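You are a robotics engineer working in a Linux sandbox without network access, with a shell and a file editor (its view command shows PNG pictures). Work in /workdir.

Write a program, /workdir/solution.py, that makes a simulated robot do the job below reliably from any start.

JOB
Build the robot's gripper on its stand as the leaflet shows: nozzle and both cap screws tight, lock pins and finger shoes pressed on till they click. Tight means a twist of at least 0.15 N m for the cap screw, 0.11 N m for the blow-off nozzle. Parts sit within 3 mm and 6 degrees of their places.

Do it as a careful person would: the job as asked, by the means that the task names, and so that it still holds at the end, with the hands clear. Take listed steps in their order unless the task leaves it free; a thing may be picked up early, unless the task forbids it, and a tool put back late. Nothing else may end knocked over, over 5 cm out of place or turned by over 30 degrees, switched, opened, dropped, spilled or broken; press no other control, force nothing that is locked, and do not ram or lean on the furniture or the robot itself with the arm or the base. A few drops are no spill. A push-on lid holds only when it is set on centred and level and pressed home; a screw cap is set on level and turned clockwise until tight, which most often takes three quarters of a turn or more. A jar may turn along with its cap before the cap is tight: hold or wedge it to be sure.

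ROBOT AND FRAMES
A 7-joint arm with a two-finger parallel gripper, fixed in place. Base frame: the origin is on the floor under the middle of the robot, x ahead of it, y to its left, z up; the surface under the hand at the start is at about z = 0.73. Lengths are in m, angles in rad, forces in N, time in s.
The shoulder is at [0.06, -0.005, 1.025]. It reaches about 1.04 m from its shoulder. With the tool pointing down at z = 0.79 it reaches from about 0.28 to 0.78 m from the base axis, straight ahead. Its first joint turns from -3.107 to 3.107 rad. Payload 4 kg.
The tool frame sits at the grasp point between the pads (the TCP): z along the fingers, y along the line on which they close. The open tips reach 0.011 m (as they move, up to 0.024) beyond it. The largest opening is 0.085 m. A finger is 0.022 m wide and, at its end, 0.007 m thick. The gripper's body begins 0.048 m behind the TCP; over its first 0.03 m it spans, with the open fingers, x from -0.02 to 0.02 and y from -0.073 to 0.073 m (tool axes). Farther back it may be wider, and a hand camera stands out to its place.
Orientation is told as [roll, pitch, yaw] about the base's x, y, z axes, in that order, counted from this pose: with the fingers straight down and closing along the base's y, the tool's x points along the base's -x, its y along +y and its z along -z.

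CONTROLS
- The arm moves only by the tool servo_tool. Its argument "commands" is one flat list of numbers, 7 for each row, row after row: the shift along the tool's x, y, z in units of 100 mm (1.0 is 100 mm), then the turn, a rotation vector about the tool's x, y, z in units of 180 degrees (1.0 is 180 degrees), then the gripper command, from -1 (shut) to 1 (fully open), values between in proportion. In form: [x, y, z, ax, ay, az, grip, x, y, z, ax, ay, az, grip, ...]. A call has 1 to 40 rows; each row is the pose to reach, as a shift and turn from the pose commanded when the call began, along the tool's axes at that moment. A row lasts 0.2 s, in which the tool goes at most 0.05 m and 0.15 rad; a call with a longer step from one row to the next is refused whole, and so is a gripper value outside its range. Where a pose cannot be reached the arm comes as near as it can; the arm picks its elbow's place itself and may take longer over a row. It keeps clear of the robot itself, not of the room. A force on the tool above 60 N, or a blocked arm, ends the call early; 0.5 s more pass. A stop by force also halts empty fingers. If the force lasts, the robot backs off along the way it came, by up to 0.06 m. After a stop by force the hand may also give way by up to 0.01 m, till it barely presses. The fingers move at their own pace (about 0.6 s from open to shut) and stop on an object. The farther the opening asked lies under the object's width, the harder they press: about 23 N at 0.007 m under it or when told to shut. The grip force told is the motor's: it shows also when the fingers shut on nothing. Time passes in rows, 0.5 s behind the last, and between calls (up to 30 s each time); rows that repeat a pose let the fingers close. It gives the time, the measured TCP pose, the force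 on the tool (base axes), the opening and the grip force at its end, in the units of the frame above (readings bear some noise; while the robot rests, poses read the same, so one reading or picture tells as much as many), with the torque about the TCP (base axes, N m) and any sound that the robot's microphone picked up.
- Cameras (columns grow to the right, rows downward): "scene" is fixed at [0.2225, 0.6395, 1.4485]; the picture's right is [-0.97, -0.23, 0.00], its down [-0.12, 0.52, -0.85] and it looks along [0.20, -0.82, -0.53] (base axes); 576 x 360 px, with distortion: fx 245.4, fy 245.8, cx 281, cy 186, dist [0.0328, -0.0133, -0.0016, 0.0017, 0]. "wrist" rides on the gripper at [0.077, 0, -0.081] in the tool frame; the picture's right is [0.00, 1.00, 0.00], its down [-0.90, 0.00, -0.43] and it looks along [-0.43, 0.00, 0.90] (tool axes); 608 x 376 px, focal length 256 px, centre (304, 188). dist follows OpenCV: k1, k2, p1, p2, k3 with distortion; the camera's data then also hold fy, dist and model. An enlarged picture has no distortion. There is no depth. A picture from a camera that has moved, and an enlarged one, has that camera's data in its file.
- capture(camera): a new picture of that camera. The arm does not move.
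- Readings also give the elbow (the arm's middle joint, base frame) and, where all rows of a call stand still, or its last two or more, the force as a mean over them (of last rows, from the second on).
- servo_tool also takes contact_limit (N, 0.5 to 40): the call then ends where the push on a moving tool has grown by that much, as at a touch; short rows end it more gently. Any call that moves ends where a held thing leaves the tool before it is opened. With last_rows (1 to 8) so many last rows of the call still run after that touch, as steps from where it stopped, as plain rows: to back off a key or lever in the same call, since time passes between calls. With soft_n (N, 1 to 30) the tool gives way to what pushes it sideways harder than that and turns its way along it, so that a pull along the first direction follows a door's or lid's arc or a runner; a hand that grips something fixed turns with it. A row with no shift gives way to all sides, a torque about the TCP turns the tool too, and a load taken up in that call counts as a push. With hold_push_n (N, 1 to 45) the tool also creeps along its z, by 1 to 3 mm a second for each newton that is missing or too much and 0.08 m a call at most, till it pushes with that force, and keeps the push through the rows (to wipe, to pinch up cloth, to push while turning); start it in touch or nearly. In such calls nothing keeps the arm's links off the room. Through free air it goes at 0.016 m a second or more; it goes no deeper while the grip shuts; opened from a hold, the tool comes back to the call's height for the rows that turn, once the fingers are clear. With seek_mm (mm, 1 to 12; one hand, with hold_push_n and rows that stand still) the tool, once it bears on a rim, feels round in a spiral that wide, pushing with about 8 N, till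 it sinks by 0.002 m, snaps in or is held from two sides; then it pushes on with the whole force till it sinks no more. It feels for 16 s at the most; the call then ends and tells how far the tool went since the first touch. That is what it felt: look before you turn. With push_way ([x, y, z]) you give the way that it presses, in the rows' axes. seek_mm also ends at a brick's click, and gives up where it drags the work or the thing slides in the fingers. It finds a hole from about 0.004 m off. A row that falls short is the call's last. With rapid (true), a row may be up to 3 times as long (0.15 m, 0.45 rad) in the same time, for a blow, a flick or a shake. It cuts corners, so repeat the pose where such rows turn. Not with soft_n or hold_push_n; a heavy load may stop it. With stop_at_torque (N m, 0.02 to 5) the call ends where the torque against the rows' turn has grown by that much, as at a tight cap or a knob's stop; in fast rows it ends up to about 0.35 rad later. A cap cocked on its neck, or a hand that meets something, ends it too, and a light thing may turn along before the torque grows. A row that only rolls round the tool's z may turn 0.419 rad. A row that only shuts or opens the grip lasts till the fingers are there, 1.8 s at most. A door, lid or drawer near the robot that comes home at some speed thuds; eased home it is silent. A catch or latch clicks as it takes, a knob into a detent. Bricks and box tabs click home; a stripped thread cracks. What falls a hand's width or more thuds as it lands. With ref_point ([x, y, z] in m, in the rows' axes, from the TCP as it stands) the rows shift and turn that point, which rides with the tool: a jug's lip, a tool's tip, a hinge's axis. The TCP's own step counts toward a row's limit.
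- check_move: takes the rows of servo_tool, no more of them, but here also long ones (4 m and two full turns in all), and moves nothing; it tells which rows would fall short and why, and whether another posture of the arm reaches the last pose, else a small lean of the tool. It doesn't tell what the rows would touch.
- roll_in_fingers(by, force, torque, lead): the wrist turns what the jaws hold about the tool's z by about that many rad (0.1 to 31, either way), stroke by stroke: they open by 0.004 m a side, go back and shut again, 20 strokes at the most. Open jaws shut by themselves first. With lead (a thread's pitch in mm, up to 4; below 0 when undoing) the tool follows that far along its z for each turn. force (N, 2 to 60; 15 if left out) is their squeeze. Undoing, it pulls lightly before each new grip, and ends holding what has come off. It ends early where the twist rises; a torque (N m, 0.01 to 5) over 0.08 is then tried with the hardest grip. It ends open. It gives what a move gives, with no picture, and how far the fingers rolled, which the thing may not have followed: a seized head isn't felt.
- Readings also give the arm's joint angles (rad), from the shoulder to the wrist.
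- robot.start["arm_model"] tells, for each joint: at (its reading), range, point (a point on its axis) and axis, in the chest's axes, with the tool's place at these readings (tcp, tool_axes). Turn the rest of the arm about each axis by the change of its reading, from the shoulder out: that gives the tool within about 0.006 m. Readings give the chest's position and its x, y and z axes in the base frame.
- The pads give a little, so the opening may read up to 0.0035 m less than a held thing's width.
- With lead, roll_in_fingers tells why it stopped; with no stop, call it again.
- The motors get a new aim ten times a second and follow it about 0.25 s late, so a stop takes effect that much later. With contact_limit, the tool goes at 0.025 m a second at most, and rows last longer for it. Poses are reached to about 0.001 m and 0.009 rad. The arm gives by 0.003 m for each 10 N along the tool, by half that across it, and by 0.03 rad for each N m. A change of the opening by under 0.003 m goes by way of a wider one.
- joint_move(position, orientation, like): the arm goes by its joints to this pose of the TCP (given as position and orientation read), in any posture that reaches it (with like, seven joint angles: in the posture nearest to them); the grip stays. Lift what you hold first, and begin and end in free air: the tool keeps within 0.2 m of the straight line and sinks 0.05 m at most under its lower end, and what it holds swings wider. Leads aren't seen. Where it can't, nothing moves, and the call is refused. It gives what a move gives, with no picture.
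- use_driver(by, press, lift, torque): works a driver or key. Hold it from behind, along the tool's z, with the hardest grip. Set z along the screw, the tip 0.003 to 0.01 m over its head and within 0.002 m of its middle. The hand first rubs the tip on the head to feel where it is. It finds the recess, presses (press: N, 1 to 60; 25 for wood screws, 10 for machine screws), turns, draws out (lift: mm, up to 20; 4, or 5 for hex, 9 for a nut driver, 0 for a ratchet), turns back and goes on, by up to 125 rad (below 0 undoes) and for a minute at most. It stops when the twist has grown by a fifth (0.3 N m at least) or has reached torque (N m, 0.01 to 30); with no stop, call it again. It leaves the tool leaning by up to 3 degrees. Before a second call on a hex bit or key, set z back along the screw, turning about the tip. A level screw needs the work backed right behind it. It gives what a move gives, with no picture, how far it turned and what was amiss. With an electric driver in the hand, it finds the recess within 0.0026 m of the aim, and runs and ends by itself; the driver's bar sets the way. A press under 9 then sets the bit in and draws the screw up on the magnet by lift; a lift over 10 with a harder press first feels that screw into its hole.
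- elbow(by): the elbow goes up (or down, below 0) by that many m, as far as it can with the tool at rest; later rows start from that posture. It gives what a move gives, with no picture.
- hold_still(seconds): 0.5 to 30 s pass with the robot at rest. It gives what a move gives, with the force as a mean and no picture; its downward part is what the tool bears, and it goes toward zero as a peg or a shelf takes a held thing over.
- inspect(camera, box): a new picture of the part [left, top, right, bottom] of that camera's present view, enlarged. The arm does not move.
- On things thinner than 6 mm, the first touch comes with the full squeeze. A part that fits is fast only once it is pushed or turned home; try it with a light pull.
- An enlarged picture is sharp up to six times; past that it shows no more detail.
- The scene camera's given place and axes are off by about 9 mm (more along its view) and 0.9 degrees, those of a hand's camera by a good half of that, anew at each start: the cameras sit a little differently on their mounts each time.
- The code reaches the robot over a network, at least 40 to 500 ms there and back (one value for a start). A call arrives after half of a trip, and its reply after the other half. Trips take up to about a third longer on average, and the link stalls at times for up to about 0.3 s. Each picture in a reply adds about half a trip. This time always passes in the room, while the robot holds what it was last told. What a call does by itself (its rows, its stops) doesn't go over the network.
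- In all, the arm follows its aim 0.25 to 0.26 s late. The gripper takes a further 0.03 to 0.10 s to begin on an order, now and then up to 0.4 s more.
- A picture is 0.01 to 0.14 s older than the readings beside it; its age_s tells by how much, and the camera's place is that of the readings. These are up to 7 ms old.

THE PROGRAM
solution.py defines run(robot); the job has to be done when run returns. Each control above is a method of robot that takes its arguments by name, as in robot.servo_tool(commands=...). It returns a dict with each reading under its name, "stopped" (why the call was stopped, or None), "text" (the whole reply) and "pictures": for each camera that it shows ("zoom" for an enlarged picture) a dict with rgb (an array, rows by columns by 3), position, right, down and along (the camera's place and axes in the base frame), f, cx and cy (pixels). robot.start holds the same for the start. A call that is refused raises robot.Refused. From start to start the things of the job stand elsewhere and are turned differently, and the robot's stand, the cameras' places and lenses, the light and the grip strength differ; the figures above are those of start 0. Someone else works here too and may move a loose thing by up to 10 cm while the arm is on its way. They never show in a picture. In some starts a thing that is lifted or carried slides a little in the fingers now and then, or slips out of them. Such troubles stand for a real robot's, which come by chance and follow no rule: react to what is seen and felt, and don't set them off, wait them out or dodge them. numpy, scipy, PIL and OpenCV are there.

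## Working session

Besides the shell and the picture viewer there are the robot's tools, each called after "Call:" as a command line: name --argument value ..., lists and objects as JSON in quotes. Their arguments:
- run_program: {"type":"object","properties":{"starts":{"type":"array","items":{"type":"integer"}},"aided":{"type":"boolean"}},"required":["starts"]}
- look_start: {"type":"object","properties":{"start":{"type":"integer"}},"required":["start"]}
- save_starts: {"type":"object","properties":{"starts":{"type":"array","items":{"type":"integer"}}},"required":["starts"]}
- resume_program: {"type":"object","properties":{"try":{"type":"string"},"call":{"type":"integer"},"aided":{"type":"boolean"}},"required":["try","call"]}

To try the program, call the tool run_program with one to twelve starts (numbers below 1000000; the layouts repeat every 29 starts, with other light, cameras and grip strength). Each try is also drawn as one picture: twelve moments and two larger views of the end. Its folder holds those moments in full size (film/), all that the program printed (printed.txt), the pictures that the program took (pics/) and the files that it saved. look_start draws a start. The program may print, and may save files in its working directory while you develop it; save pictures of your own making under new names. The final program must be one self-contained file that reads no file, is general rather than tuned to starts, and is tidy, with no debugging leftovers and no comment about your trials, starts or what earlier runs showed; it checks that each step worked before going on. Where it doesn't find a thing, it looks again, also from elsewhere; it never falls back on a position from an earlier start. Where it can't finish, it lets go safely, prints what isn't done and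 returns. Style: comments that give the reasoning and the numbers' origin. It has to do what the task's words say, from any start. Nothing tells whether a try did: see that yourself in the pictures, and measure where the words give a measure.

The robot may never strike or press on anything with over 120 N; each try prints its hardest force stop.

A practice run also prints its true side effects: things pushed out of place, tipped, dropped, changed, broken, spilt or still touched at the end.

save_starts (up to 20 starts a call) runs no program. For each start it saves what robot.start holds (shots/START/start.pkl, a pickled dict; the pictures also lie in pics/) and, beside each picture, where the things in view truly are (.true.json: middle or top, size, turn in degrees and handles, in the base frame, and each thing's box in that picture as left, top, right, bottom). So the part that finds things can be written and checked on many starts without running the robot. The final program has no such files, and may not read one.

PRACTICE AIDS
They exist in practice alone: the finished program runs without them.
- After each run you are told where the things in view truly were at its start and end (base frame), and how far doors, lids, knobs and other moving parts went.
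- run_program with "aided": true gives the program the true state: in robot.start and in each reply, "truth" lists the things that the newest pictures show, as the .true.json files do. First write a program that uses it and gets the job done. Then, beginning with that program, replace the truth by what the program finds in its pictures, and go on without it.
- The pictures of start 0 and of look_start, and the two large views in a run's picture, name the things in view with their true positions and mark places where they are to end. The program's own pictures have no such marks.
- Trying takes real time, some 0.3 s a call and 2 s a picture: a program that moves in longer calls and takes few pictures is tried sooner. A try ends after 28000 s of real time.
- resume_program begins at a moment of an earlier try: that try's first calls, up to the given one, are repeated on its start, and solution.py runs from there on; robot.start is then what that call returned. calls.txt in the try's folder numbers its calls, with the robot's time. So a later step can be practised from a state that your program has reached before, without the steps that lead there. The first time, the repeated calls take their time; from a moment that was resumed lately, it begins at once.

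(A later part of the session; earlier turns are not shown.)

```bash
cd /workdir; cat src/f_hand.py
```

```text
# ---------------------------------------------------------------- looking and handling

PARTS = {PLATE: 1, BODY: 1, NOZZLE: 1, SHOE: 2, SENSOR: 2, PIN: 2, FINGER: 2, SCREW: 2, DOWEL: 2}


class Held(Thing):
    """A part in the fingers, with its pose in the tool's frame."""

    def __init__(self, part, pose, centre, width, opening):
        super().__init__(part.shape, pose)
        self.part, self.centre, self.width, self.opening = part, centre, width, opening

    @property
    def grips(self):
        return Grips(self.centre, [inv(self.pose)], [self.width], [0.0])


def alike(pose, thing):
    """The key looks the same turned by half a turn; of the two poses, the one nearer to the thing's."""
    return pose @ turn(z=PI) if thing.shape is KEY and pose[:3, 0] @ thing.pose[:3, 0] < 0 else pose


class Eyes:
    """Finds the things with the wrist camera and keeps their places."""

    def __init__(self, robot):
        self.robot, self.arm = robot, Arm(robot)
        self.lens = robot.start["pictures"]["wrist"]
        self.camera = None
        self.things = []        # all that stands somewhere
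        self.loose = []         # the parts among them that are still to be mounted
        self.held = None

    def others(self, thing):
        return [t for t in self.things if t is not thing]

    def forget(self, part):
        self.things, self.loose = self.others(part), [t for t in self.loose if t is not part]

    def go(self, T, opening=None):
        """Takes the tool through the air to T."""
        arm = self.arm
        for _ in range(3):
            poses = path(arm.aim, T, arm.width if self.held else max(opening or 0, arm.width), self.held, self.things)
            if poses is None:
                raise Trouble("there is no free way for the hand")
            arrived = arm.follow(poses + [T, T], opening)
            self.feel()
            # The elbow drifts sideways over time, and reach is planned with the elbow up.
            if abs(arm.joints[2] * np.sin(arm.joints[1])) > (0.45 if arrived else 0.1):
                arm.control("elbow", by=0.1)
                arrived = arrived and arm.move(T, rest=2)
            if arrived:
                return
        raise Trouble(f"the arm did not get there ({arm.stopped or 'it fell short'})")

    def feel(self):
        """Checks that what was in the hand still is."""
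        if self.held and self.arm.width < self.held.opening - 4:
            part = self.held.part
            part.pose, self.held = self.arm.pose @ self.held.pose, None
            part.pose = supported(part, self.things)
            self.things.append(part)
            raise Trouble(f"the {part.shape.name} has left the fingers")

    def shoot(self, points=None, margin=0.0):
        """A picture from where the camera is: all of it, or enlarged round the points."""
        if points is None:
            picture = self.robot.capture(camera="wrist")["pictures"]["wrist"]
        else:
            local = carry(inv(self.arm.pose @ Camera.MOUNT @ self.camera.error), points)
            depth, size = np.maximum(local[:, 2:], 40), np.array(self.lens["rgb"].shape[1::-1])
            pixels = (self.lens["cx"], self.lens["cy"]) + self.lens["f"] * local[:, :2] / depth
            border = max(margin * self.lens["f"] / depth.mean(), 8)
            low = np.clip(pixels.min(0) - border, 0, size - 40)
            high = np.clip(pixels.max(0) + border, low + 40, size)
            picture = self.robot.inspect(camera="wrist", box=[int(x) for x in (*low, *high)])["pictures"]["zoom"]
        self.camera = self.camera or Camera(picture["rgb"])
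        return View(picture, self.camera, self.arm.width)

    def look(self, point, points, distance, lean=(0, 0, 0), up=None, margin=0.0):
        """Goes to look at a point and gives the view in a list, which is empty if there is no way to."""
        up = unit((point - SHOULDER) * (1, 1, 0)) if up is None else up
        for T in view_poses(point, distance, np.array(lean), up):
            if clearance(Thing(hand_shape(WIDEST, WIDEST), T), self.things) >= 25:
                self.go(T, WIDEST)
                return [self.shoot(points, margin)]
        return []

    def explore(self):
        """Finds the stand, the camera's error, and all the other things."""
        self.things, self.loose = [], []
        for azimuth in (-0.3, 0.4, -1.0, 1.1):
            outward = np.array([np.cos(azimuth), np.sin(azimuth), 0])
            T = next(view_poses(SHOULDER * (1, 1, 0) + BENCH * UP + 600 * outward, 520, np.zeros(3), outward))
            if not self.camera:
                self.arm.unfold(T)
            self.go(T, WIDEST)
            found = search(STAND, [self.shoot()], [], 1)
            if found and found[0].belief > 0.4:
                break
        else:
            raise Trouble("the stand is not to be seen")
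        self.stand = found[0]
        self.things.append(self.stand)
        views = self.calibrate()
        self.things.append(find_leaflet(views, self.stand, self.things))
        self.tray, self.key, self.holder = (self.find(shape, views) for shape in (TRAY, KEY, HOLDER))
        self.key_home = frame(self.key.pose[:3, 0], UP, carry(self.holder.pose, (0, 0, 4)))
        for shape, count in PARTS.items():
            self.loose += self.discover(shape, views, count)

    def calibrate(self):
        """Finds how the camera sits on its mount, from views of the stand that differ in all ways.

        Only views with the stand off their middle tell the camera's roll from the stand's turn, so
        a wide view and those of a survey count too. These are returned.
        """
        X, Y = self.stand.pose[:3, 0], self.stand.pose[:3, 1]
        close, offsets, leeway = [], [], (20, 20, 5, 0.002, 0.002, 1)
        for distance, lean, up in ((340, 0.6 * Y, Y), (260, 0.35 * X, Y + 2 * X), (420, 0 * X, Y + 2 * X),
                                   (300, 0 * X, Y), (260, -0.35 * X, Y - 2 * X), (280, -0.35 * Y, Y)):
            for view in self.look(self.stand.middle, carry(self.stand.pose, STAND.corners), distance, lean, up, 18):
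                close.append(view)
                offsets.append((view.hand.pose - self.arm.pose)[:3, 3])
        fit(self.stand, close, [], 14, leeway, calibrate=True)
        views = self.look(carry(self.stand.pose, (0, 190, 0)), None, 520, up=Y) + self.survey()
        if [fit(self.stand, close + views, [], reach, leeway, calibrate=True) for reach in (5, 2)][-1] < SURE:
            raise Trouble("the views of the stand do not agree")
        # The tool's readings, the camera's places and the bench's height differ by a millimetre or so.
        rise = (BENCH - self.stand.pose[2, 3]) * UP
        self.stand.pose = frame(self.stand.pose[:3, 0], UP, self.stand.pose[:3, 3] + rise)
        self.camera.rise += rise[2]
        self.arm.rebase(np.mean(offsets, axis=0) + rise)
        return views

    def survey(self, spots=None):
        """Views from above of these spots, or of all the bench round the stand; each overlaps the next by half."""
        if spots is None:
            spots = carry(self.stand.pose, [(x, y, 0) for row, y in enumerate((250, 90, -70, -230))
                                            for x in (-360, -160, 40, 240, 440)[::(-1) ** row]])
        field = np.array([(-210, -125, 0), (210, -125, 0), (210, 125, 0), (-210, 125, 0)]) @ self.stand.pose[:3, :3].T
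        return [view for spot in spots for view in self.look(spot, spot + field, 440, up=self.stand.pose[:3, 1])]

    def discover(self, shape, views, wanted):
        """Up to so many new things of a shape. Doubtful ones count only after a close look."""
        kept = []
        for thing in search(shape, views, self.things, wanted, lambda p: np.linalg.norm((p - SHOULDER)[:2]) < 1000)[:wanted + 3]:
            if len(kept) < wanted and all(np.linalg.norm(t.middle - thing.middle) > shape.radius / 2 for t in kept):
                self.things.append(thing)
                resting_pose = supported(thing, self.others(thing))
                if thing.belief > SURE and thing.upright and gap(resting_pose, thing.pose)[0] < 4:
                    thing.pose = resting_pose
                    kept.append(thing)
                elif self.examine(thing):
                    kept.append(thing)
                else:
                    self.forget(thing)
        return kept

    def find(self, shape, views=(), near=None):
        """A new thing of a shape: from these views, else round the point near, else anywhere."""
        found = self.discover(shape, views, 1)
        if not found and near is not None:
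            near = near * (1, 1, 0) + BENCH * UP
            found = self.discover(shape, self.survey(near + np.outer((-60, 0, 60), self.stand.pose[:3, 1] + self.stand.pose[:3, 0])), 1)
        found = found or self.discover(shape, self.survey(), 1)
        if not found:
            raise Trouble(f"the {shape.name} is not to be seen")
        return found[0]

    def close_views(self, thing):
        """A view of the thing from above, and one from the side from which most of it shows."""
        middle, corners = thing.middle, carry(thing.pose, thing.shape.corners)
        distance, outward = 170 + 1.2 * thing.shape.radius, unit((middle - SHOULDER) * (1, 1, 0))
        points = thing.skin()[::7]

        def hidden(lean):
            eye = middle - unit(lean - UP) * distance
            return np.mean(cast(self.others(thing), eye, unit(points - eye))[0] < np.linalg.norm(points - eye, axis=1))

        side = min((0.55 * np.cross(UP, outward) * s + 0.15 * outward for s in (1, -1)), key=hidden)
        return [view for lean in (0 * side, side) for view in self.look(middle, corners, distance, lean, margin=16)]

    def measure(self, thing, views, others=None):
        """Fits a thing that is about where it was thought to be; it may have come to lean a little."""
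        others, level = others or self.others(thing), thing.pose[2, 2] > 0.99
        tries = []
        for tilt in (0.002, 0.1)[not level:]:
            pose = frame(thing.pose[:3, 0], UP, thing.pose[:3, 3]) if tilt < 0.1 else thing.pose
            trial = Thing(thing.shape, pose)
            score = belief(trial, views, others, 4, leeway=(20, 20, 4, tilt, tilt, 1))
            # Standing straight is exact where it holds, so a lean has to be plain to be believed.
            tries.append((score - (0.08 + (trial.pose[2, 2] > np.cos(0.035))) * (level and tilt == 0.1), score, trial.pose))
        _, thing.belief, thing.pose = max(tries, key=lambda t: t[0])

    def examine(self, thing):
        """Looks closely at a loose thing and puts its pose right; tells whether it is there."""
        views, others = self.close_views(thing), self.others(thing)
        self.measure(thing, views)
        rivals = [Thing(thing.shape, supported(thing, others))]
        if gap(rivals[0].pose, thing.pose)[0] < 2.5:
            rivals = []
        if thing.belief < 0.6:
            rivals += search(thing.shape, views, others, 1)[:1]
        for rival in (r for r in rivals if np.linalg.norm(r.middle - thing.middle) < 40):
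            self.measure(rival, views, others)
            if rival.belief > thing.belief:
                thing.pose, thing.belief = alike(rival.pose, thing), rival.belief
        if gap(resting_pose := supported(thing, others), thing.pose)[0] < 2.5:
            thing.pose = resting_pose
        return thing.belief > 0.35


class Hands(Eyes):
    """Takes parts up and sets them down."""

    def fetch(self, part, goal=None):
        """Takes a part in hand with a grip that suits the station that goal(things) gives, or any parking place.

        Returns the station and the grip. On the way the part may be set down and gripped anew.
        """
        misses = 0
        for attempt in range(12):
            if not self.examine(part):
                self.find_again(part)
            others = self.others(part)
            # Every third miss gives a grip of another kind its chance.
            hops = misses % 3 < 2 and plan(resting(part, others), goal and goal(others), self.stand, self.tray)
            last = hops and len(hops) == 1
            hops = hops or rescue(part, others, self.stand, attempt)
            if not hops or not self.pick(part, *hops[0][:2]):
                misses += 1
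                continue
            _, grip, end = hops[0]
            if last:
                return end, grip
            self.lower(end, grip)
            self.release(end, grip)
            misses = 0
        raise Trouble(f"the {part.shape.name} could not be taken up")

    def find_again(self, part):
        self.things = self.others(part)
        found = self.find(part.shape, near=part.middle)
        part.pose, self.things = alike(found.pose, part), self.others(found) + [part]
        self.examine(part)

    def reach(self, part, station, grip):
        """Brings the open fingers round a part. Gives the pose that they will leave it in, or None."""
        arm, (pose, tool, opening) = self.arm, station.choice(grip)
        self.go(tool @ shift(z=-HOVER), opening)
        # A last look, since someone may have moved the part while the arm was on its way.
        view = self.shoot(carry(part.pose, part.shape.corners), 10)
        outline = Outline(part, view, station.things)
        if len(outline.points) > 15 and outline.agreement() < 0.15:
            return None
        arm.move(tool @ shift(z=-25), step=12, contact_limit=6)
        if arm.settle(tool @ shift(z=-20), contact_limit=6):
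            arm.follow([tool @ shift(z=-back) for back in (15, 11, 8, 6, 4, 2, 1, 0, 0)], contact_limit=6)
        if gap(arm.pose, tool)[0] < 3:
            return pose
        arm.move(tool @ shift(z=-HOVER), step=12)
        return None

    def pick(self, part, station, grip):
        """Grips a part and lifts it free; tells whether that worked."""
        arm, grips, opening = self.arm, station.grips, station.choice(grip)[2]
        pose = self.reach(part, station, grip)
        if pose is None:
            return False
        arm.follow([arm.aim], 0)
        if grips.width[grip] - 4 < arm.width < opening - 2:
            self.held = Held(part, self.squared(inv(arm.pose) @ pose, grips, grip), grips.centre, grips.width[grip], arm.width)
            self.things = self.others(part)
            lifted = arm.move(shift(*station.way * (station.depth + 8)) @ arm.aim, step=5, contact_limit=20)
            self.feel()
            if lifted:
                return True
        self.let_go(opening)
        return False

    @staticmethod
    def squared(seen, grips, grip):
        """A part's pose in the shut fingers: they centre and square it, and leave it three freedoms of six."""
        planned = inv(grips.poses[grip])
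        centre = carry(planned, grips.centre)
        offset = (carry(seen, grips.centre) - centre) * (1, 0, 1)
        return shift(*centre + offset) @ turn(y=rotation_vector(seen @ inv(planned))[1]) @ shift(*-centre) @ planned

    def check_hold(self):
        """Looks whether the part has slid in the fingers, and allows for it."""
        held = self.held
        view = self.shoot(carry(self.arm.pose @ held.pose, held.shape.corners), 10)
        tool = view.hand.pose
        part = Thing(held.shape, tool @ held.pose)
        agreement = fit(part, [view], self.things, 5, (1, 0.1, 2.5, 0.003, 0.03, 0.003), tool[:3, :3])
        # One view places a small part to some 2 mm, so less than that is no slide.
        if agreement > 0.4 and gap(inv(tool) @ part.pose, held.pose)[0] > (1.0 if held.shape is KEY else 2.5):
            held.pose = inv(tool) @ part.pose

    def height(self, station):
        """How far the held part still is from a station."""
        return ((self.arm.pose @ self.held.pose) - station.pose)[:3, 3] @ station.way

    def lower(self, station, grip):
        """Brings the held part down to a station, into its hole if it has one."""
        arm, pose, way, depth = self.arm, station.choice(grip)[0], station.way, station.depth

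        def tool(height):
            return shift(*way * height) @ pose @ inv(self.held.pose)

        self.go(tool(depth + 20))
        self.check_hold()
        arm.move(tool(depth + 5), step=6, contact_limit=5)
        arm.settle(tool(depth + 5), contact_limit=5)
        # Short rows keep the first touch gentle; the chamfers lead a part in from about half a mm off.
        arm.move(tool(-3), step=1.5, contact_limit=7)
        self.feel()
        entered = max(3.5, depth - 5) if depth else 6.0
        if depth and self.height(station) > entered:
            arm.press(-way, 10, 2, seek_mm=4)
            self.feel()
        if self.height(station) > entered:
            raise Trouble(f"the {self.held.shape.name} stays {self.height(station):.0f} mm above its place")
        if depth > 6 and self.height(station) > 3:
            arm.press(-way, 10, 8)

    def let_go(self, opening):
        """Opens the fingers and draws them back."""
        arm = self.arm
        if self.held:
            self.held.part.pose = arm.pose @ self.held.pose
            self.things.append(self.held.part)
        self.held = None
        arm.follow([arm.aim], opening)
        arm.move(arm.aim @ shift(z=-HOVER), step=12, contact_limit=15)

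    def release(self, station, grip):
        """Lets go at a station; in a hole of the tray the part slides to the bottom."""
        part = self.held.part
        self.let_go(station.choice(grip)[2])
        if station.depth and self.tray.distance(station.pose[None, :3, 3])[0] < 0:
            part.pose = supported(Thing(part.shape, station.choice(grip)[0]), [self.tray])

    def set_down(self):
        """Parks the held part: upright if the grip allows, else on the bench as it hangs."""
        held, stand = self.held, self.stand
        hanging = self.arm.pose @ held.pose
        for stations in (parking(held.shape, stand, self.tray, self.things, grips=held.grips),
                         on_the_bench(held.shape, shift(*-hanging[:3, 3]) @ hanging, free_spots(held.shape, stand, self.things),
                                      self.things, spins=1, grips=held.grips)):
            for station in sorted(stations, key=lambda s: s.cost.min()):
                if station.suits(0):
                    self.lower(station, 0)
                    return self.release(station, 0)
        raise Trouble(f"there is no place to set the {held.shape.name} down")

    def free_hand(self):
        """After trouble: sets down what is held and takes the hand up, as far as that can be done."""
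        arm = self.arm
        for _ in range(3):
            try:
                arm.aim = arm.pose
                if not self.held:
                    return self.let_go(min(arm.width + 8, WIDEST))
                arm.move(shift(z=25) @ arm.aim, step=3, contact_limit=20)
                self.feel()
                return self.set_down()
            except (Trouble, self.robot.Refused):
                pass
        # With no way to a free place, the part goes straight down till it bears on something.
        arm.move(shift(z=BENCH - arm.pose[2, 3]) @ arm.pose, step=3, contact_limit=5)
        self.let_go(min(arm.width + 8, WIDEST))
```

```bash
cd /workdir; cat src/e_plan.py
```

```text
# ---------------------------------------------------------------- planning

HOVER = 45.0        # the empty hand comes to a grip straight along its fingers from this far
LEANS = np.radians([0] + [s * a for a in (8, 15, 22, 30, 38, 45, 52, 58, 65, 72, 90, 118, 152) for s in (1, -1)])
# Per part: the middle of the faces to grip, how far the tips go past it, how far the pads may
# sit to one side, and the part's width along its y and, if it can be gripped so, along its x.
HOLDS = {PLATE: ((15.5, 0, 8.5), 5.5, 28, [54]), BODY: ((0, 0, 33), 5.5, 14, [44]),
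         FINGER: ((-13, 0, 34), 8, 7, [24, 12]), SHOE: ((0, 0, 11), 6, 7, [24, 16]),
         KEY: ((0, 0, 114), 12, 7, [18, 72]), DOWEL: ((0, 0, 21), 5, 7, [10]), SCREW: ((0, 0, 22), 3.5, 7, [13]),
         NOZZLE: ((0, 0, 54), 9, 7, [20]), SENSOR: ((0, 0, 34), 7, 7, [14]), PIN: ((0, 0, 28), 5, 7, [16])}


def clearance(mover, things, enough=30.0):
    """The least distance from a moving thing to the bench and to the things, up to enough."""
    least = min(enough, carry(mover.pose, mover.shape.corners)[:, 2].min() - BENCH)
    rough = mover.distance(np.reshape([t.middle for t in things], (-1, 3))) - [t.shape.radius for t in things]
    for index in np.argsort(rough):
        for a, b, points in ((mover, things[index], things[index].shape.skin), (things[index], mover, mover.shape.corners)):
            if rough[index] < least and least > 0:
                least = a.shape.nearest(carry(inv(a.pose) @ b.pose, points), least)
    return least


class Grips:
    """Ways to hold a shape round a centre: the tool's poses in the shape's frame, the widths and the costs."""

    def __init__(self, centre, poses, width, cost):
        self.centre, self.poses, self.width, self.cost = (np.array(x) for x in (centre, poses, width, cost))
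        self.straight = self.poses[:, 2, 2] < -0.999
        self.centred = self.straight & (abs(self.poses[:, :2, 3] - self.centre[:2]).max(1) < 0.1)
        self.corners = np.array([carry(pose, hand_shape(width, width + 6).corners)
                                 for pose, width in zip(self.poses, self.width)], np.float32)


@functools.lru_cache(None)
def usual_grips(shape):
    centre, depth, play, widths = HOLDS[shape]
    ways = [(0, widths[0])] if shape.spins else [(k * PI / 2 + half, width) for k, width in enumerate(widths)
                                                 for half in (0, PI)]
    return Grips(centre, *zip(*[
        (shift(*centre) @ turn(z=yaw) @ turn(y=lean + PI) @ shift(aside * play, 0, depth + deeper - tip_reach(width)),
         width, 0.3 * (lean != 0) + 0.5 * abs(aside) + 0.2 * abs(deeper) + 0.2 * (width != widths[0]))
        for yaw, width in ways for lean in LEANS for aside in (0, 0.55, -0.55, 1, -1) for deeper in (0, -1.5, -3, 3)
        if depth + deeper >= 2]))


def room_to_grip(tool, width, opening, things):
    """The least room, up to 4 mm, that the hand has as it comes to a grip and shuts."""
    room = 4.0
    for back in (0, 14, 30, HOVER):
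        if room > 0:
            room = clearance(Thing(hand_shape(width, opening), tool @ shift(z=-back)), things, room)
    return room


class Station:
    """A pose at which a part can rest, with the cost of each way to hold it there.

    depth is how far the part slides in to get there. The costs leave out the things round about
    till confirm has looked at them.
    """

    def __init__(self, shape, pose, depth, things, allowed=True, spins=None, grips=None):
        self.shape, self.pose, self.depth, self.things, self.grips = shape, pose, depth, things, grips or usual_grips(shape)
        spins = spins or (24 if shape.spins else 2 if shape is SHOE else 1)         # turns that change nothing
        self.poses = np.array([pose @ turn(z=2 * PI * k / spins) for k in range(spins)])
        self.way = pose[:3, 2] if pose[2, 2] > 0.6 else UP                          # the way out
        tools = self.poses[:, None] @ self.grips.poses
        lowest = np.array([(self.grips.corners @ P[2, :3].astype(np.float32)).min(1) + P[2, 3] for P in self.poses])
        tilt, roll = np.arccos(np.clip(-tools[..., 2, 2], -1, 1)), abs(tools[..., 2, 1])
        self.cost = (strain(tools) + strain(tools @ shift(z=-HOVER)) + strain(shift(*self.way * (depth + 20)) @ tools)) / 3
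        self.cost += tilt ** 2 + 4 * roll
        self.cost[(lowest < BENCH + 0.5) | (tilt > 1.3) | (roll > 0.3) | np.logical_not(allowed)] = np.inf
        self.openings, self.unsettled = {}, np.ones(self.cost.shape, bool)

    def choice(self, grip):
        """The part's and the tool's pose, and the opening to come and go with."""
        spin = self.cost[:, grip].argmin()
        return self.poses[spin], self.poses[spin] @ self.grips.poses[grip], self.openings.get((spin, grip))

    def confirm(self, grip):
        """Settles the cost of a grip among the things; tells whether it was settled before."""
        width, settled = self.grips.width[grip], True
        while np.isfinite(self.cost[:, grip].min()) and self.choice(grip)[2] is None:
            settled, spin, (pose, tool, _) = False, self.cost[:, grip].argmin(), self.choice(grip)
            prices = [(np.inf, width)]
            if clearance(Thing(hand_shape(width + 1, width + 12), tool), [Thing(self.shape, pose)]) > 0.2:
                # Wide open fingers forgive a poor aim, narrow ones fit into tight places.
                for opening, price in ((width + 12, 0.0), (width + 6, 0.4)):
                    if min(prices)[0] > 0.4:
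                        room = room_to_grip(tool, width, opening, self.things)
                        prices.append((price + 0.3 * (4 - room) if room >= 0.5 else np.inf, opening))
            price, self.openings[spin, grip] = min(prices)
            self.cost[spin, grip] += price
            self.unsettled[spin, grip] = False
            if len(self.openings) > 2500:           # so many blocked grips leave little hope for the others
                self.cost[self.unsettled] = np.inf
        return settled

    def suits(self, grip):
        self.confirm(grip)
        return bool(np.isfinite(self.cost[:, grip].min()))


def route(stations, goals=1):
    """The cheapest chain of (station, grip, next station) from the first station to one of the last goals, or None."""
    while goals:
        best = np.array([station.cost.min(0) for station in stations], np.float32)
        pairs = best[:, None] + (best + stations[0].grips.cost.astype(np.float32))
        length, before = dijkstra(pairs.min(2) + 4.0, indices=0, return_predecessors=True)     # 4 for each new grip
        hops, b = [], len(stations) - goals + length[-goals:].argmin()
        if not np.isfinite(length[b]):
            break
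        while b:
            hops.insert(0, (stations[before[b]], pairs[before[b], b].argmin(), stations[b]))
            b = before[b]
        if all([station.confirm(grip) for a, grip, b in hops for station in (a, b)]):
            return hops
    return None


def free_spots(shape, stand, things):
    """The two roomiest and handiest places on the bench before the stand."""
    spots = carry(stand.pose, np.mgrid[-300:381:40, -230:-100:40, 0:1].reshape(3, -1).T)
    room = np.min([t.distance(spots + 10 * UP) for t in things], axis=0) - np.hypot(*(shape.high.max(0) - shape.middle)[:2])
    price = np.maximum(90 - room, 0) + abs(np.linalg.norm((spots - SHOULDER)[:, :2], axis=1) - 500) / 4
    spots = [spots[k] for k in np.argsort(price) if room[k] > 15]
    return spots[:1] + [spot for spot in spots if np.linalg.norm(spot - spots[0]) > 150][:1]


def on_the_bench(shape, rest, spots, things, **options):
    """Stations at these spots for a shape that rests like this, turned all ways."""
    rest = at_rest(shape, rest @ shift(*-shape.middle))
    return [Station(shape, shift(*spot) @ turn(z=yaw) @ rest, 0, things, **options)
            for spot in spots for yaw in np.arange(0, 2 * PI, PI / 4)]


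def parking(shape, stand, tray, things, **options):
    """Stations at which to set a part down for a while: the tray's holes for thin ones, else the bench."""
    name = SCREW.name if shape is KEY else shape.name
    if name not in TRAY_HOLES:
        return on_the_bench(shape, np.eye(4), free_spots(shape, stand, things), things, **options)
    holes, _, depth = TRAY_HOLES[name]
    # A part that has entered its hole slides down the rest by itself; the key is led to the bottom.
    depth = depth if shape is KEY else 6
    poses = [tray.pose @ shift(x, y, 28 - depth) @ turn(z=yaw) for x, y in holes
             for yaw in np.arange(0, 2 * PI, PI / 4 if shape is KEY else 2 * PI)]
    return [Station(shape, pose, depth, things, **options) for pose in poses
            if clearance(Thing(shape, shift(z=depth) @ pose), [t for t in things if t is not tray]) > 3]


def resting(part, things):
    """The station at which a part rests now; its depth is how far the part must rise to come free."""
    way = part.pose[:3, 2] if part.pose[2, 2] > 0.6 else UP
    depth = next((d for d in range(0, 46, 3)
                  if clearance(Thing(part.shape, shift(*way * (d + 2)) @ part.pose), things, 1) >= 1), 45)
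    return Station(part.shape, part.pose, depth, things)


def plan(start, goal, stand, tray):
    """The hops from start to goal, by way of parking places if need be. With no goal, any of these will do."""
    hops = route([start, goal]) if goal else None
    if not hops:
        upright = parking(start.shape, stand, tray, start.things)
        goals = [goal] if goal else upright
        hops = route([start, *upright * bool(goal), *goals], len(goals))
    if not hops:
        spots = free_spots(start.shape, stand, start.things)[:1]
        lying = [station for rest in SIGNS[start.shape][3] if abs(rest[2, 2]) < 0.3
                 for station in on_the_bench(start.shape, rest, spots, start.things)]
        hops = route([start, *lying, *upright * bool(goal), *goals], len(goals))
    return hops


def pinch(part, things, seed):
    """For a part that no usual grip gets at: a station with any grip that lifts it, or None.

    Grips are drawn at random and the best of them are varied. They may use a pad's corner alone,
    or come askew, for the shutting fingers turn a loose part square.
    """
    shape, random = part.shape, np.random.default_rng(seed)
    skin = shape.surface(max(0.7, shape.radius / 40))

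    def under_pads(tips, border):
        local = carry(inv(tips), skin)
        inside = np.minimum(11 - abs(local[:, 0]), -local[:, 2])
        return local[inside > -border], inside[inside > -border]

    def judge(numbers, to_beat):
        yaw, lean, roll, x, z, play = numbers
        tips = inv(part.pose) @ shift(*part.middle) @ turn(z=yaw) @ turn(y=PI + lean) @ turn(x=roll) @ shift(x, 0, z)
        across = tips[:3, 1]
        normal = unit(across * ((1, 1, 0) if shape.spins and abs(across[2]) < 0.7 else abs(across) == abs(across).max()))
        askew, points = angle_between(across, normal), under_pads(tips, 1)[0]
        if askew > 0.65 or abs(roll) > 0.3 or not len(points):
            return np.inf, None
        low, high = points.min(0), points.max(0)
        centre, opening = carry(tips, (low + high) / 2), round(high[1] - low[1] + 2 * play)
        tips = tips @ shift(y=(low[1] + high[1]) / 2)
        square = shift(*centre) @ turn(*unit(np.cross(across, normal)) * askew) @ shift(*-centre) @ tips
        points, inside = under_pads(square, 0)
        if not len(points) or max(opening, np.ptp(points[:, 1])) > WIDEST:
            return np.inf, None
        y = points[:, 1]
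        width, ends = round(np.ptp(y)), (y > y.max() - 0.1, y < y.min() + 0.1)
        grip = square @ shift(0, (y.max() + y.min()) / 2, -tip_reach(width))
        tool = part.pose @ tips @ shift(z=-tip_reach(width))
        # Each margin guards against an aim that is off by a millimetre or so.
        margins = [min(inside[end].max() for end in ends) - 2.5, play - 1]
        lever = np.linalg.norm((carry(part.pose, centre) - part.middle)[:2])
        cost = (strain(np.array([tool, tool @ shift(z=-HOVER), shift(z=HOVER) @ tool])).mean() + 0.3 * lean ** 2
                + 2 * askew + lever / 40 + 3 * np.exp(-np.array(margins)).sum())
        if cost >= to_beat or clearance(Thing(hand_shape(opening, opening), tool), [part]) < 1:
            return np.inf, None
        margins.append(room_to_grip(tool, width, opening, things))
        return cost + 3 * np.exp(-margins[-1]), (min(margins), tool, grip, centre, width, opening)

    spread = np.array([PI, 1.2, 0.2, 11 + shape.radius / 3, shape.radius / 2 + 6, 2])
    draws = spread * random.uniform(-1, 1, (2000, 6)) + (0, 0, 0, 0, 0, 3.5)
    results = []
    for cost, numbers in sorted(((judge(n, 20)[0], n) for n in draws), key=lambda draw: draw[0])[:8]:
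        for share in np.geomspace(0.15, 0.01, 160):
            trial = numbers + share * spread * random.normal(size=6) * (0.5, 1, 3, 1, 1, 2) * (random.random(6) < 0.5)
            cost, numbers = min((cost, numbers), (judge(trial, cost)[0], trial), key=lambda draw: draw[0])
        results.append(judge(numbers, np.inf))
    results = [result for result in results if result[1] and result[1][0] > 0.3]
    if not results:
        return None
    _, tool, grip, centre, width, opening = min(results, key=lambda result: result[0])[1]
    station = Station(shape, tool @ inv(grip), resting(part, things).depth, things, spins=1,
                      grips=Grips(centre, [grip], [width], [0.0]))
    station.cost[:], station.openings, station.way = 0.0, {(0, 0): opening}, UP
    return station


def rescue(part, things, stand, seed):
    """The hop that takes a part from a tight or far place to a free one, resting as it does now; or None."""
    start = pinch(part, things, seed)
    for pose in (part.pose, start.pose) if start else ():
        ends = on_the_bench(part.shape, shift(*-pose[:3, 3]) @ pose, free_spots(part.shape, stand, things), things,
                            spins=1, grips=start.grips)
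        if hops := route([start, *ends], len(ends)):
            return hops
    return None


def path(A, B, opening, held, things):
    """Poses that take the tool from A to B clear of the things, or None. held has its pose in the tool's frame."""
    movers = [Thing(hand_shape(round(opening), round(opening)), np.eye(4)), *([held] if held else [])]

    def room(T, enough):
        return min(clearance(Thing(m.shape, T @ m.pose), things, enough) for m in movers)

    def raised(T, height):
        lowest = min(carry(T @ m.pose, m.shape.corners)[:, 2].min() for m in movers)
        outward = unit((T[:3, 3] - SHOULDER) * (1, 1, 0))
        tries = (shift(*UP * max(BENCH + height - lowest, 0) + outward * k * s) @ T for k in range(0, 200, 15) for s in (-1, 1))
        return next((U for U in tries if np.isfinite(strain(U))), T)

    best, chosen = -np.inf, None
    ends = [(T, min(room(T, 20), 20)) for T in (A, B)]
    # A part that has not been seen yet is 85 mm tall at the most, so only short ways stay lower.
    for height in (0, 95, 140, 190, 240, 300)[gap(A, B)[0] > 70:]:
        up, over = raised(A, height), raised(B, height)
        poses = (straight(A, up, 35) + [up]) * (gap(A, up)[0] > 1) + swing(up, over) + (swing(over, B) if gap(over, B)[0] > 1 else [])
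        worst = np.inf
        for T in [T for P, Q in zip([A] + poses, poses) for T in straight(P, Q, 18)]:
            # The arm cuts corners, so 20 mm are wanted, less only near ends that have less.
            wanted = min(20, *(have + 0.15 * gap(end, T)[0] - 2 for end, have in ends))
            worst = min(worst, room(T, wanted + 1) - wanted, room(T, 1.0) * 100)
            if worst < best:
                break
        if worst > best:
            best, chosen = worst, poses
        if best >= 0:
            break
    return chosen if best > -10 else None


def view_poses(point, distance, lean, up):
    """Tool poses from which the camera sees the point above the fingers, the nearest to the wish first.

    lean is how far the line of sight goes sideways for each mm down; up is the way that the picture's top points.
    """
    outward = unit((point - SHOULDER) * (1, 1, 0))
    changes = itertools.product(np.arange(-0.5, 1.2, 0.1), np.arange(-0.9, 0.91, 0.3), (1, 0.85, 0.7, 1.3))
    for tilt, roll, share in sorted(changes, key=lambda c: abs(c[0]) + 0.5 * abs(c[1]) + 1.5 * abs(1 - c[2])):
        along = unit(np.tan(tilt) * outward + lean - UP)
        camera = frame(np.cross(along, up), along, point - along * max(distance * share, min(distance, 200)))
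        T = camera @ turn(z=roll) @ turn(x=-0.15) @ inv(Camera.MOUNT)
        if strain(T) < 0.6:
            yield T
```

```bash
cd /workdir; cat src/c_shapes.py
```

```text
# ---------------------------------------------------------------- the things

# Materials. Steel shows as BRIGHT where it faces up, as DIM where it is curved, and else as
# MIRROR, which may look like anything round it.
(MAT, SLATE, CREAM, PAPER, BLACK, BRIGHT, MIRROR, DIM, HOLE, BLUE, RED, ORANGE, YELLOW, BRASS, GREEN,
 STEEL, HAND) = range(17)


def box(x0, x1, y0, y1, z0, z1, material):
    return (x0 + x1) / 2, (y0 + y1) / 2, abs(x1 - x0) / 2, abs(y1 - y0) / 2, z0, z1, 0, material


def rod(x, y, radius, z0, z1, material):
    return x, y, radius, radius, z0, z1, 1, material


def bevelled(solid, size):
    """Solids that together have the outline of this one with its edges cut."""
    x, y, hx, hy, z0, z1, is_round, material = solid
    widths = [(hx, hy)] if is_round else [(hx, hy - size), (hx - size, hy)]
    return ([(x, y, a, b, z0 + size, z1 - size, is_round, material) for a, b in widths]
            + [(x, y, hx - size, hy - size, z0, z1, is_round, material)])


class Shape:
    """A rigid thing made of boxes and upright rods, with round marks (holes) on its faces."""

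    def __init__(self, name, solids, marks=()):
        self.name = name
        self.solids = np.array(solids, float)
        self.marks = np.array(marks, float).reshape(-1, 5)              # x, y, z, radius, material
        x, y, hx, hy, z0, z1 = self.solids[:, :6].T
        self.low, self.high = np.c_[x - hx, y - hy, z0], np.c_[x + hx, y + hy, z1]
        self.round = self.solids[:, 6] > 0
        self.middle = (self.low.min(0) + self.high.max(0)) / 2
        self.radius = np.linalg.norm(self.high.max(0) - self.middle)
        self.spins = bool(self.round.all() and not self.solids[:, :2].any())

    @staticmethod
    def rim(solid, spacing):
        """Points round a solid's outline, and the outline's direction at each."""
        x, y, hx, hy, _, _, is_round = solid[:7]
        if is_round:
            a = np.linspace(0, 2 * PI, max(12, int(2 * PI * hx / spacing)), endpoint=False)
            return np.c_[x + hx * np.cos(a), y + hx * np.sin(a)], np.c_[-np.sin(a), np.cos(a)]
        corners = np.array([x, y]) + np.array([[-1, -1], [1, -1], [1, 1], [-1, 1], [-1, -1]]) * (hx, hy)
        sides = [np.linspace(a, b, max(2, int(np.linalg.norm(b - a) / spacing)), endpoint=False)
                 for a, b in zip(corners, corners[1:])]
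        return np.vstack(sides), np.vstack([unit(s[1] - s[0]) + 0 * s for s in sides])

    def corners(self):
        rims = [(self.rim(solid, 1e3)[0], z) for solid in self.solids for z in solid[4:6]]
        return np.vstack([np.c_[rim, np.full(len(rim), z)] for rim, z in rims])

    def skin(self):
        """Points on the surface, so dense that no finger fits between them."""
        return self.surface(float(np.clip(self.radius / 25, 2.5, 12)))

    def surface(self, spacing):
        points = []
        for solid in self.solids:
            x, y, hx, hy, z0, z1, is_round = solid[:7]
            rim = self.rim(solid, spacing)[0]
            cap = np.mgrid[-hx:hx:1.6 * spacing, -hy:hy:1.6 * spacing].reshape(2, -1).T
            cap = (cap[np.hypot(*cap.T) < hx] if is_round else cap) + (x, y)
            layers = [(rim, z) for z in np.linspace(z0, z1, 2 + int((z1 - z0) / (1.6 * spacing)))]
            points += [np.c_[p, np.full(len(p), z)] for p, z in layers + [(cap, z0), (cap, z1)]]
        points = np.vstack(points)
        return points[self.distance(points) > -0.01]

    def edges(self):
        """Points and directions along the edges that are the same from every side."""
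        spacing = float(np.clip(self.radius / 14, 1.0, 5))
        points, ways = [], []
        circles = [rod(x, y, r, z, z, material) for x, y, z, r, material in self.marks]
        for solid in [*self.solids, *circles]:
            rim, way = self.rim(solid, spacing)
            corner = np.zeros(len(rim), bool) if solid[6] else (way != np.roll(way, 1, 0)).any(1)
            for z in {solid[4], solid[5]}:
                points.append(np.c_[rim, np.full(len(rim), z)][~corner])
                ways.append(np.c_[way, np.zeros(len(way))][~corner])
            for z in np.arange(solid[4] + spacing, solid[5] - spacing / 2, spacing):
                points.append(np.c_[rim, np.full(len(rim), z)][corner])
                ways.append(np.tile(UP, (corner.sum(), 1)))
        return np.vstack(points), np.vstack(ways)

    def flanks(self, eye):
        """Points and directions along the two sides of each rod as it is seen from eye."""
        points = [np.zeros((0, 3))]
        for x, y, r, _, z0, z1 in self.solids[self.round, :6]:
            towards = np.arctan2(eye[1] - y, eye[0] - x)
            spread = np.arccos(min(1.0, r / (np.hypot(eye[0] - x, eye[1] - y) + 1e-9)))
            z = np.arange(z0 + 1, z1 - 0.5, float(np.clip(self.radius / 14, 1.0, 5)))
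            points += [np.c_[np.tile((x + r * np.cos(a), y + r * np.sin(a)), (len(z), 1)), z]
                       for a in (towards - spread, towards + spread)]
        points = np.vstack(points)
        return points, np.tile(UP, (len(points), 1))

    def distance(self, points, solids=slice(None)):
        """How far each point lies outside the shape, or some of its solids (below 0: inside)."""
        low, high, is_round = self.low[solids], self.high[solids], self.round[solids]
        offset, half = points[:, None] - (low + high) / 2, (high - low) / 2
        out = np.abs(offset) - half
        if is_round.any():
            out[:, is_round, 0] = np.hypot(*offset[:, is_round, :2].T).T - half[is_round, 0]
            out[:, is_round, 1] = -1e3
        return (np.sqrt((np.maximum(out, 0) ** 2).sum(2)) + np.minimum(out.max(2), 0)).min(1)

    def nearest(self, points, enough):
        """The least distance of the points, up to enough. Boxes round both sort out what is far."""
        solids = np.ones(len(self.solids), bool)
        for _ in range(2):
            low, high = self.low[solids].min(0) - enough, self.high[solids].max(0) + enough
            points = points[((points > low) & (points < high)).all(1)]
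            if not len(points):
                return enough
            solids = ((self.low < points.max(0) + enough) & (self.high > points.min(0) - enough)).all(1)
            if not solids.any():
                return enough
        return min(enough, self.distance(points, solids).min())

    def hit(self, eye, rays, up):
        """For unit rays from eye: the length to the first hit (inf for none) and the material there."""
        rays = np.where(np.abs(rays) < 1e-9, 1e-9, rays)
        a, b = (self.low - eye) / rays[:, None], (self.high - eye) / rays[:, None]
        enter, leave = np.minimum(a, b), np.maximum(a, b)
        if self.round.any():
            offset, flat = eye[:2] - self.solids[self.round, :2], (rays[:, :2] ** 2).sum(1)[:, None]
            half = -(rays[:, :2] @ offset.T) / flat
            square = half ** 2 - ((offset ** 2).sum(1) - self.solids[self.round, 2] ** 2) / flat
            root = np.where(square > 0, np.sqrt(np.abs(square)), -1.0)
            enter[:, self.round, :2], leave[:, self.round, :2] = (half - root)[..., None], (half + root)[..., None]
        length = enter.max(2)
        length[(length > leave.min(2)) | (length < 0)] = np.inf
        each, first = np.arange(len(rays)), length.argmin(1)
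        length, face = length[each, first], enter[each, first].argmax(1)
        points = eye + rays * np.minimum(length, 1e4)[:, None]
        rise = -np.sign(rays[each, face]) * up[face]
        curved = self.round[first] & (face < 2)
        rise[curved] = unit(points[curved, :2] - self.solids[first[curved], :2]) @ up[:2]
        material = self.solids[first, 7].astype(int)
        material = np.where(material == STEEL, np.where(rise > 0.9, BRIGHT, np.where(curved, DIM, MIRROR)), material)
        for x, y, z, r, paint in self.marks:
            material[(np.hypot(points[:, 0] - x, points[:, 1] - y) < r) & (np.abs(points[:, 2] - z) < 0.1)] = paint
        return length, material


def both(make):
    """The solids that make(side) gives for the left and for the right side."""
    return make(-1) + make(1)


# Sizes as measured in close pictures. Each origin lies in the middle of the foot; x runs along
# the stand towards the nozzle. The stand's origin lies under its flange, the plate's in its big hole.
STAND = Shape("stand",
              [box(-89, 119, -54, 54, 0, 10, SLATE), rod(0, 0, 40, 10, 40, STEEL), rod(0, 0, 9.6, 40, 50, STEEL),
               rod(-24, 0, 3, 40, 48, STEEL), box(-18, 48, -51.5, -42, 10, 10.1, MIRROR)]         # the last is lettering
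              + both(lambda s: [rod(x, 18 * s, 7, 10, 40, STEEL) for x in (-68, 97.5)]),
              [(35 * np.cos(a), 35 * np.sin(a), 40, 2.6, HOLE) for a in np.radians([60, 90, 120, 240, 270, 300])]
              + both(lambda s: [(x, 45 * s, 10, 4.2, HOLE) for x in (-80.5, 110)]))
# The tray's holes for each kind of part: their places, their radius and how deep the part sinks in.
TRAY_HOLES = {"lock pin": ([(-66, 0), (-22, 0)], 4.1, 18), "jaw sensor": ([(22, 0), (66, 0)], 7.1, 14),
              "dowel": ([(-66, -48), (-22, -48)], 6.1, 10), "cap screw": ([(22, -48), (66, -48)], 4.5, 18),
              "nozzle": ([(66, 48)], 5.5, 11)}
TRAY = Shape("tray", [box(-97.2, 97.2, -77.8, 77.8, 0, 28, CREAM)],
             [(x, y, 28, r, HOLE) for holes, r, _ in TRAY_HOLES.values() for x, y in holes]
             + both(lambda s: [(x, 70.2 * s, 28, 3.6, HOLE) for x in (-90.2, 90.2)]))
HOLDER = Shape("key holder", [box(-28, 28, -22, 22, 0, 34, CREAM)],
               both(lambda s: [(x, 14.5 * s, 34, 3.4, HOLE) for x in (-20, 20)]))
LEAFLET = Shape("leaflet", [box(-210, 210, 0, 12, 0, 297, PAPER)])
KEY = Shape("hex key", [rod(0, 0, 3.2, 0, 84, STEEL), rod(0, 0, 5.2, 84, 94, GREEN), rod(0, 0, 6.6, 94, 104, GREEN),
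                        *bevelled(box(-36, 36, -9, 9, 104, 124, GREEN), 3)])
PLATE = Shape("adapter plate", [box(-80.5, 112.5, -27, 27, 0, 14, BLUE)],
              [(0, 0, 14, 10.5, HOLE), (0, 0, 0, 10.5, HOLE), (-24, 0, 14, 3.7, HOLE), (97.5, 0, 14, 5.4, HOLE)]
              + both(lambda s: [(38 * s, -11, 14, 5.6, HOLE), (66 * s, 0, 14, 4, HOLE)]))
BODY = Shape("gripper body",
             [box(-52, 52, -22, 22, 0, 39, STEEL), box(-14, 14, -9, 9, 39, 40.5, BLACK)]
             + both(lambda s: [box(52 * s, 78 * s, -13.5, 13.5, 0, 8, STEEL), rod(21 * s, 0, 3, 46, 53, STEEL),
                               box(14 * s, 52 * s, -15.5, 15.5, 39, 46, BLACK),
                               box(14 * s, 52 * s, 12.5, 15.5, 46, 50, BLACK),
                               box(14 * s, 52 * s, -15.5, -12.5, 46, 50, BLACK),
                               box(13 * s, 35 * s, -44, -22, 8, 26, BLACK)]),
             both(lambda s: [(66 * s, 0, 8, 4.6, HOLE), (42 * s, 0, 46, 3.8, HOLE)]))
FINGER = Shape("finger", [box(-19, 19, -12, 12, 0, 12, STEEL), box(-19, -7, -12, 12, 12, 44, STEEL),
                          box(-17, -9, -8, 8, 44, 56, STEEL)], [(9, 0, 12, 4, HOLE)])
DOWEL = Shape("dowel", bevelled(rod(0, 0, 5, 0, 26, STEEL), 1), [(0, 0, z, 5, DIM) for z in (1, 25)])
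SCREW = Shape("cap screw", [rod(0, 0, 3.7, 0, 18, BLACK), rod(0, 0, 6.5, 18, 26, BLACK)])
NOZZLE = Shape("nozzle", [rod(0, 0, 4.7, 0, 11, BRASS), *bevelled(rod(0, 0, 10, 11, 65, BRASS), 1.2)]
               + [rod(0, 0, 5.4 - 0.9 * k, 65 + 4.5 * k, 69.5 + 4.5 * k, BRASS) for k in range(4)])
SENSOR = Shape("jaw sensor", [rod(0, 0, 5.7, 0, 14, MIRROR), rod(0, 0, 8.6, 14, 17, MIRROR),
                              *bevelled(rod(0, 0, 7, 17, 43, YELLOW), 1.2)])
PIN = Shape("lock pin", [rod(0, 0, 3, 0, 18, STEEL), *bevelled(rod(0, 0, 8, 18, 35, RED), 1.2)])
SHOE = Shape("finger shoe", bevelled(box(-8, 8, -12, 12, 0, 19, ORANGE), 1))


class Thing:
    def __init__(self, shape, pose):
        self.shape, self.pose, self.belief = shape, pose, 1.0

    @property
    def upright(self):
        return self.pose[2, 2] > 0.95

    @property
    def middle(self):
        return carry(self.pose, self.shape.middle)

    def skin(self):
        return carry(self.pose, self.shape.skin)

    def distance(self, points):
        return self.shape.distance(carry(inv(self.pose), points))


def cast(things, eye, rays):
    """What unit rays from eye meet first: the length, the material and the thing's index (-1: none)."""
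    length, material, owner = np.full(len(rays), np.inf), np.full(len(rays), MAT), np.full(len(rays), -1)
    for index, thing in enumerate(things):
        offset = thing.middle - eye
        near = np.flatnonzero(offset @ offset - (rays @ offset) ** 2 < thing.shape.radius ** 2)
        if len(near):
            R = thing.pose[:3, :3]
            hit, paint = thing.shape.hit((eye - thing.pose[:3, 3]) @ R, rays[near] @ R, R[2])
            first = hit < length[near]
            length[near[first]], material[near[first]], owner[near[first]] = hit[first], paint[first], index
    return length, material, owner


def tip_reach(opening):
    """How far the finger tips lie beyond the TCP: they swing on links 57.5 mm long."""
    return np.sqrt(57.5 ** 2 - (opening / 2 - 5.7) ** 2) - 33.0


@functools.lru_cache(None)
def hand_shape(narrow, wide):
    """The room that the hand takes, in the tool's frame, at any opening from narrow to wide."""
    inner, outer, tip = narrow / 2, wide / 2, tip_reach(narrow)
    return Shape("hand", both(lambda s: [
        box(-11, 11, s * inner, s * (outer + 7.5), tip - 40, tip, HAND),                 # pad
        box(-11, 11, s * inner, s * (outer + 13.5), tip - 40, tip - 4, HAND),            # its bracket
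        box(-13.5, 13.5, s * (inner + 3), s * (outer + 19), tip - 50, tip - 20, HAND),
        box(-13.5, 13.5, s * (inner + 3), s * (outer + 32), tip - 60, tip - 34, HAND),   # knuckle
        box(-20, 20, s * inner, s * (outer + 20), tip - 80, tip - 42, HAND)])            # inner link
        + [box(-20, 20, -73, 73, -110, -48, HAND), box(-56, -30, -20, 20, -130, -70, HAND),       # body
           box(30, 100, -15, 15, -125, -75, HAND), box(30, 82, -47, 47, -170, -132, HAND),        # camera
           rod(0, 0, 43, -260, -66, HAND), rod(0, 0, 52, -360, -260, HAND)])                      # wrist
```

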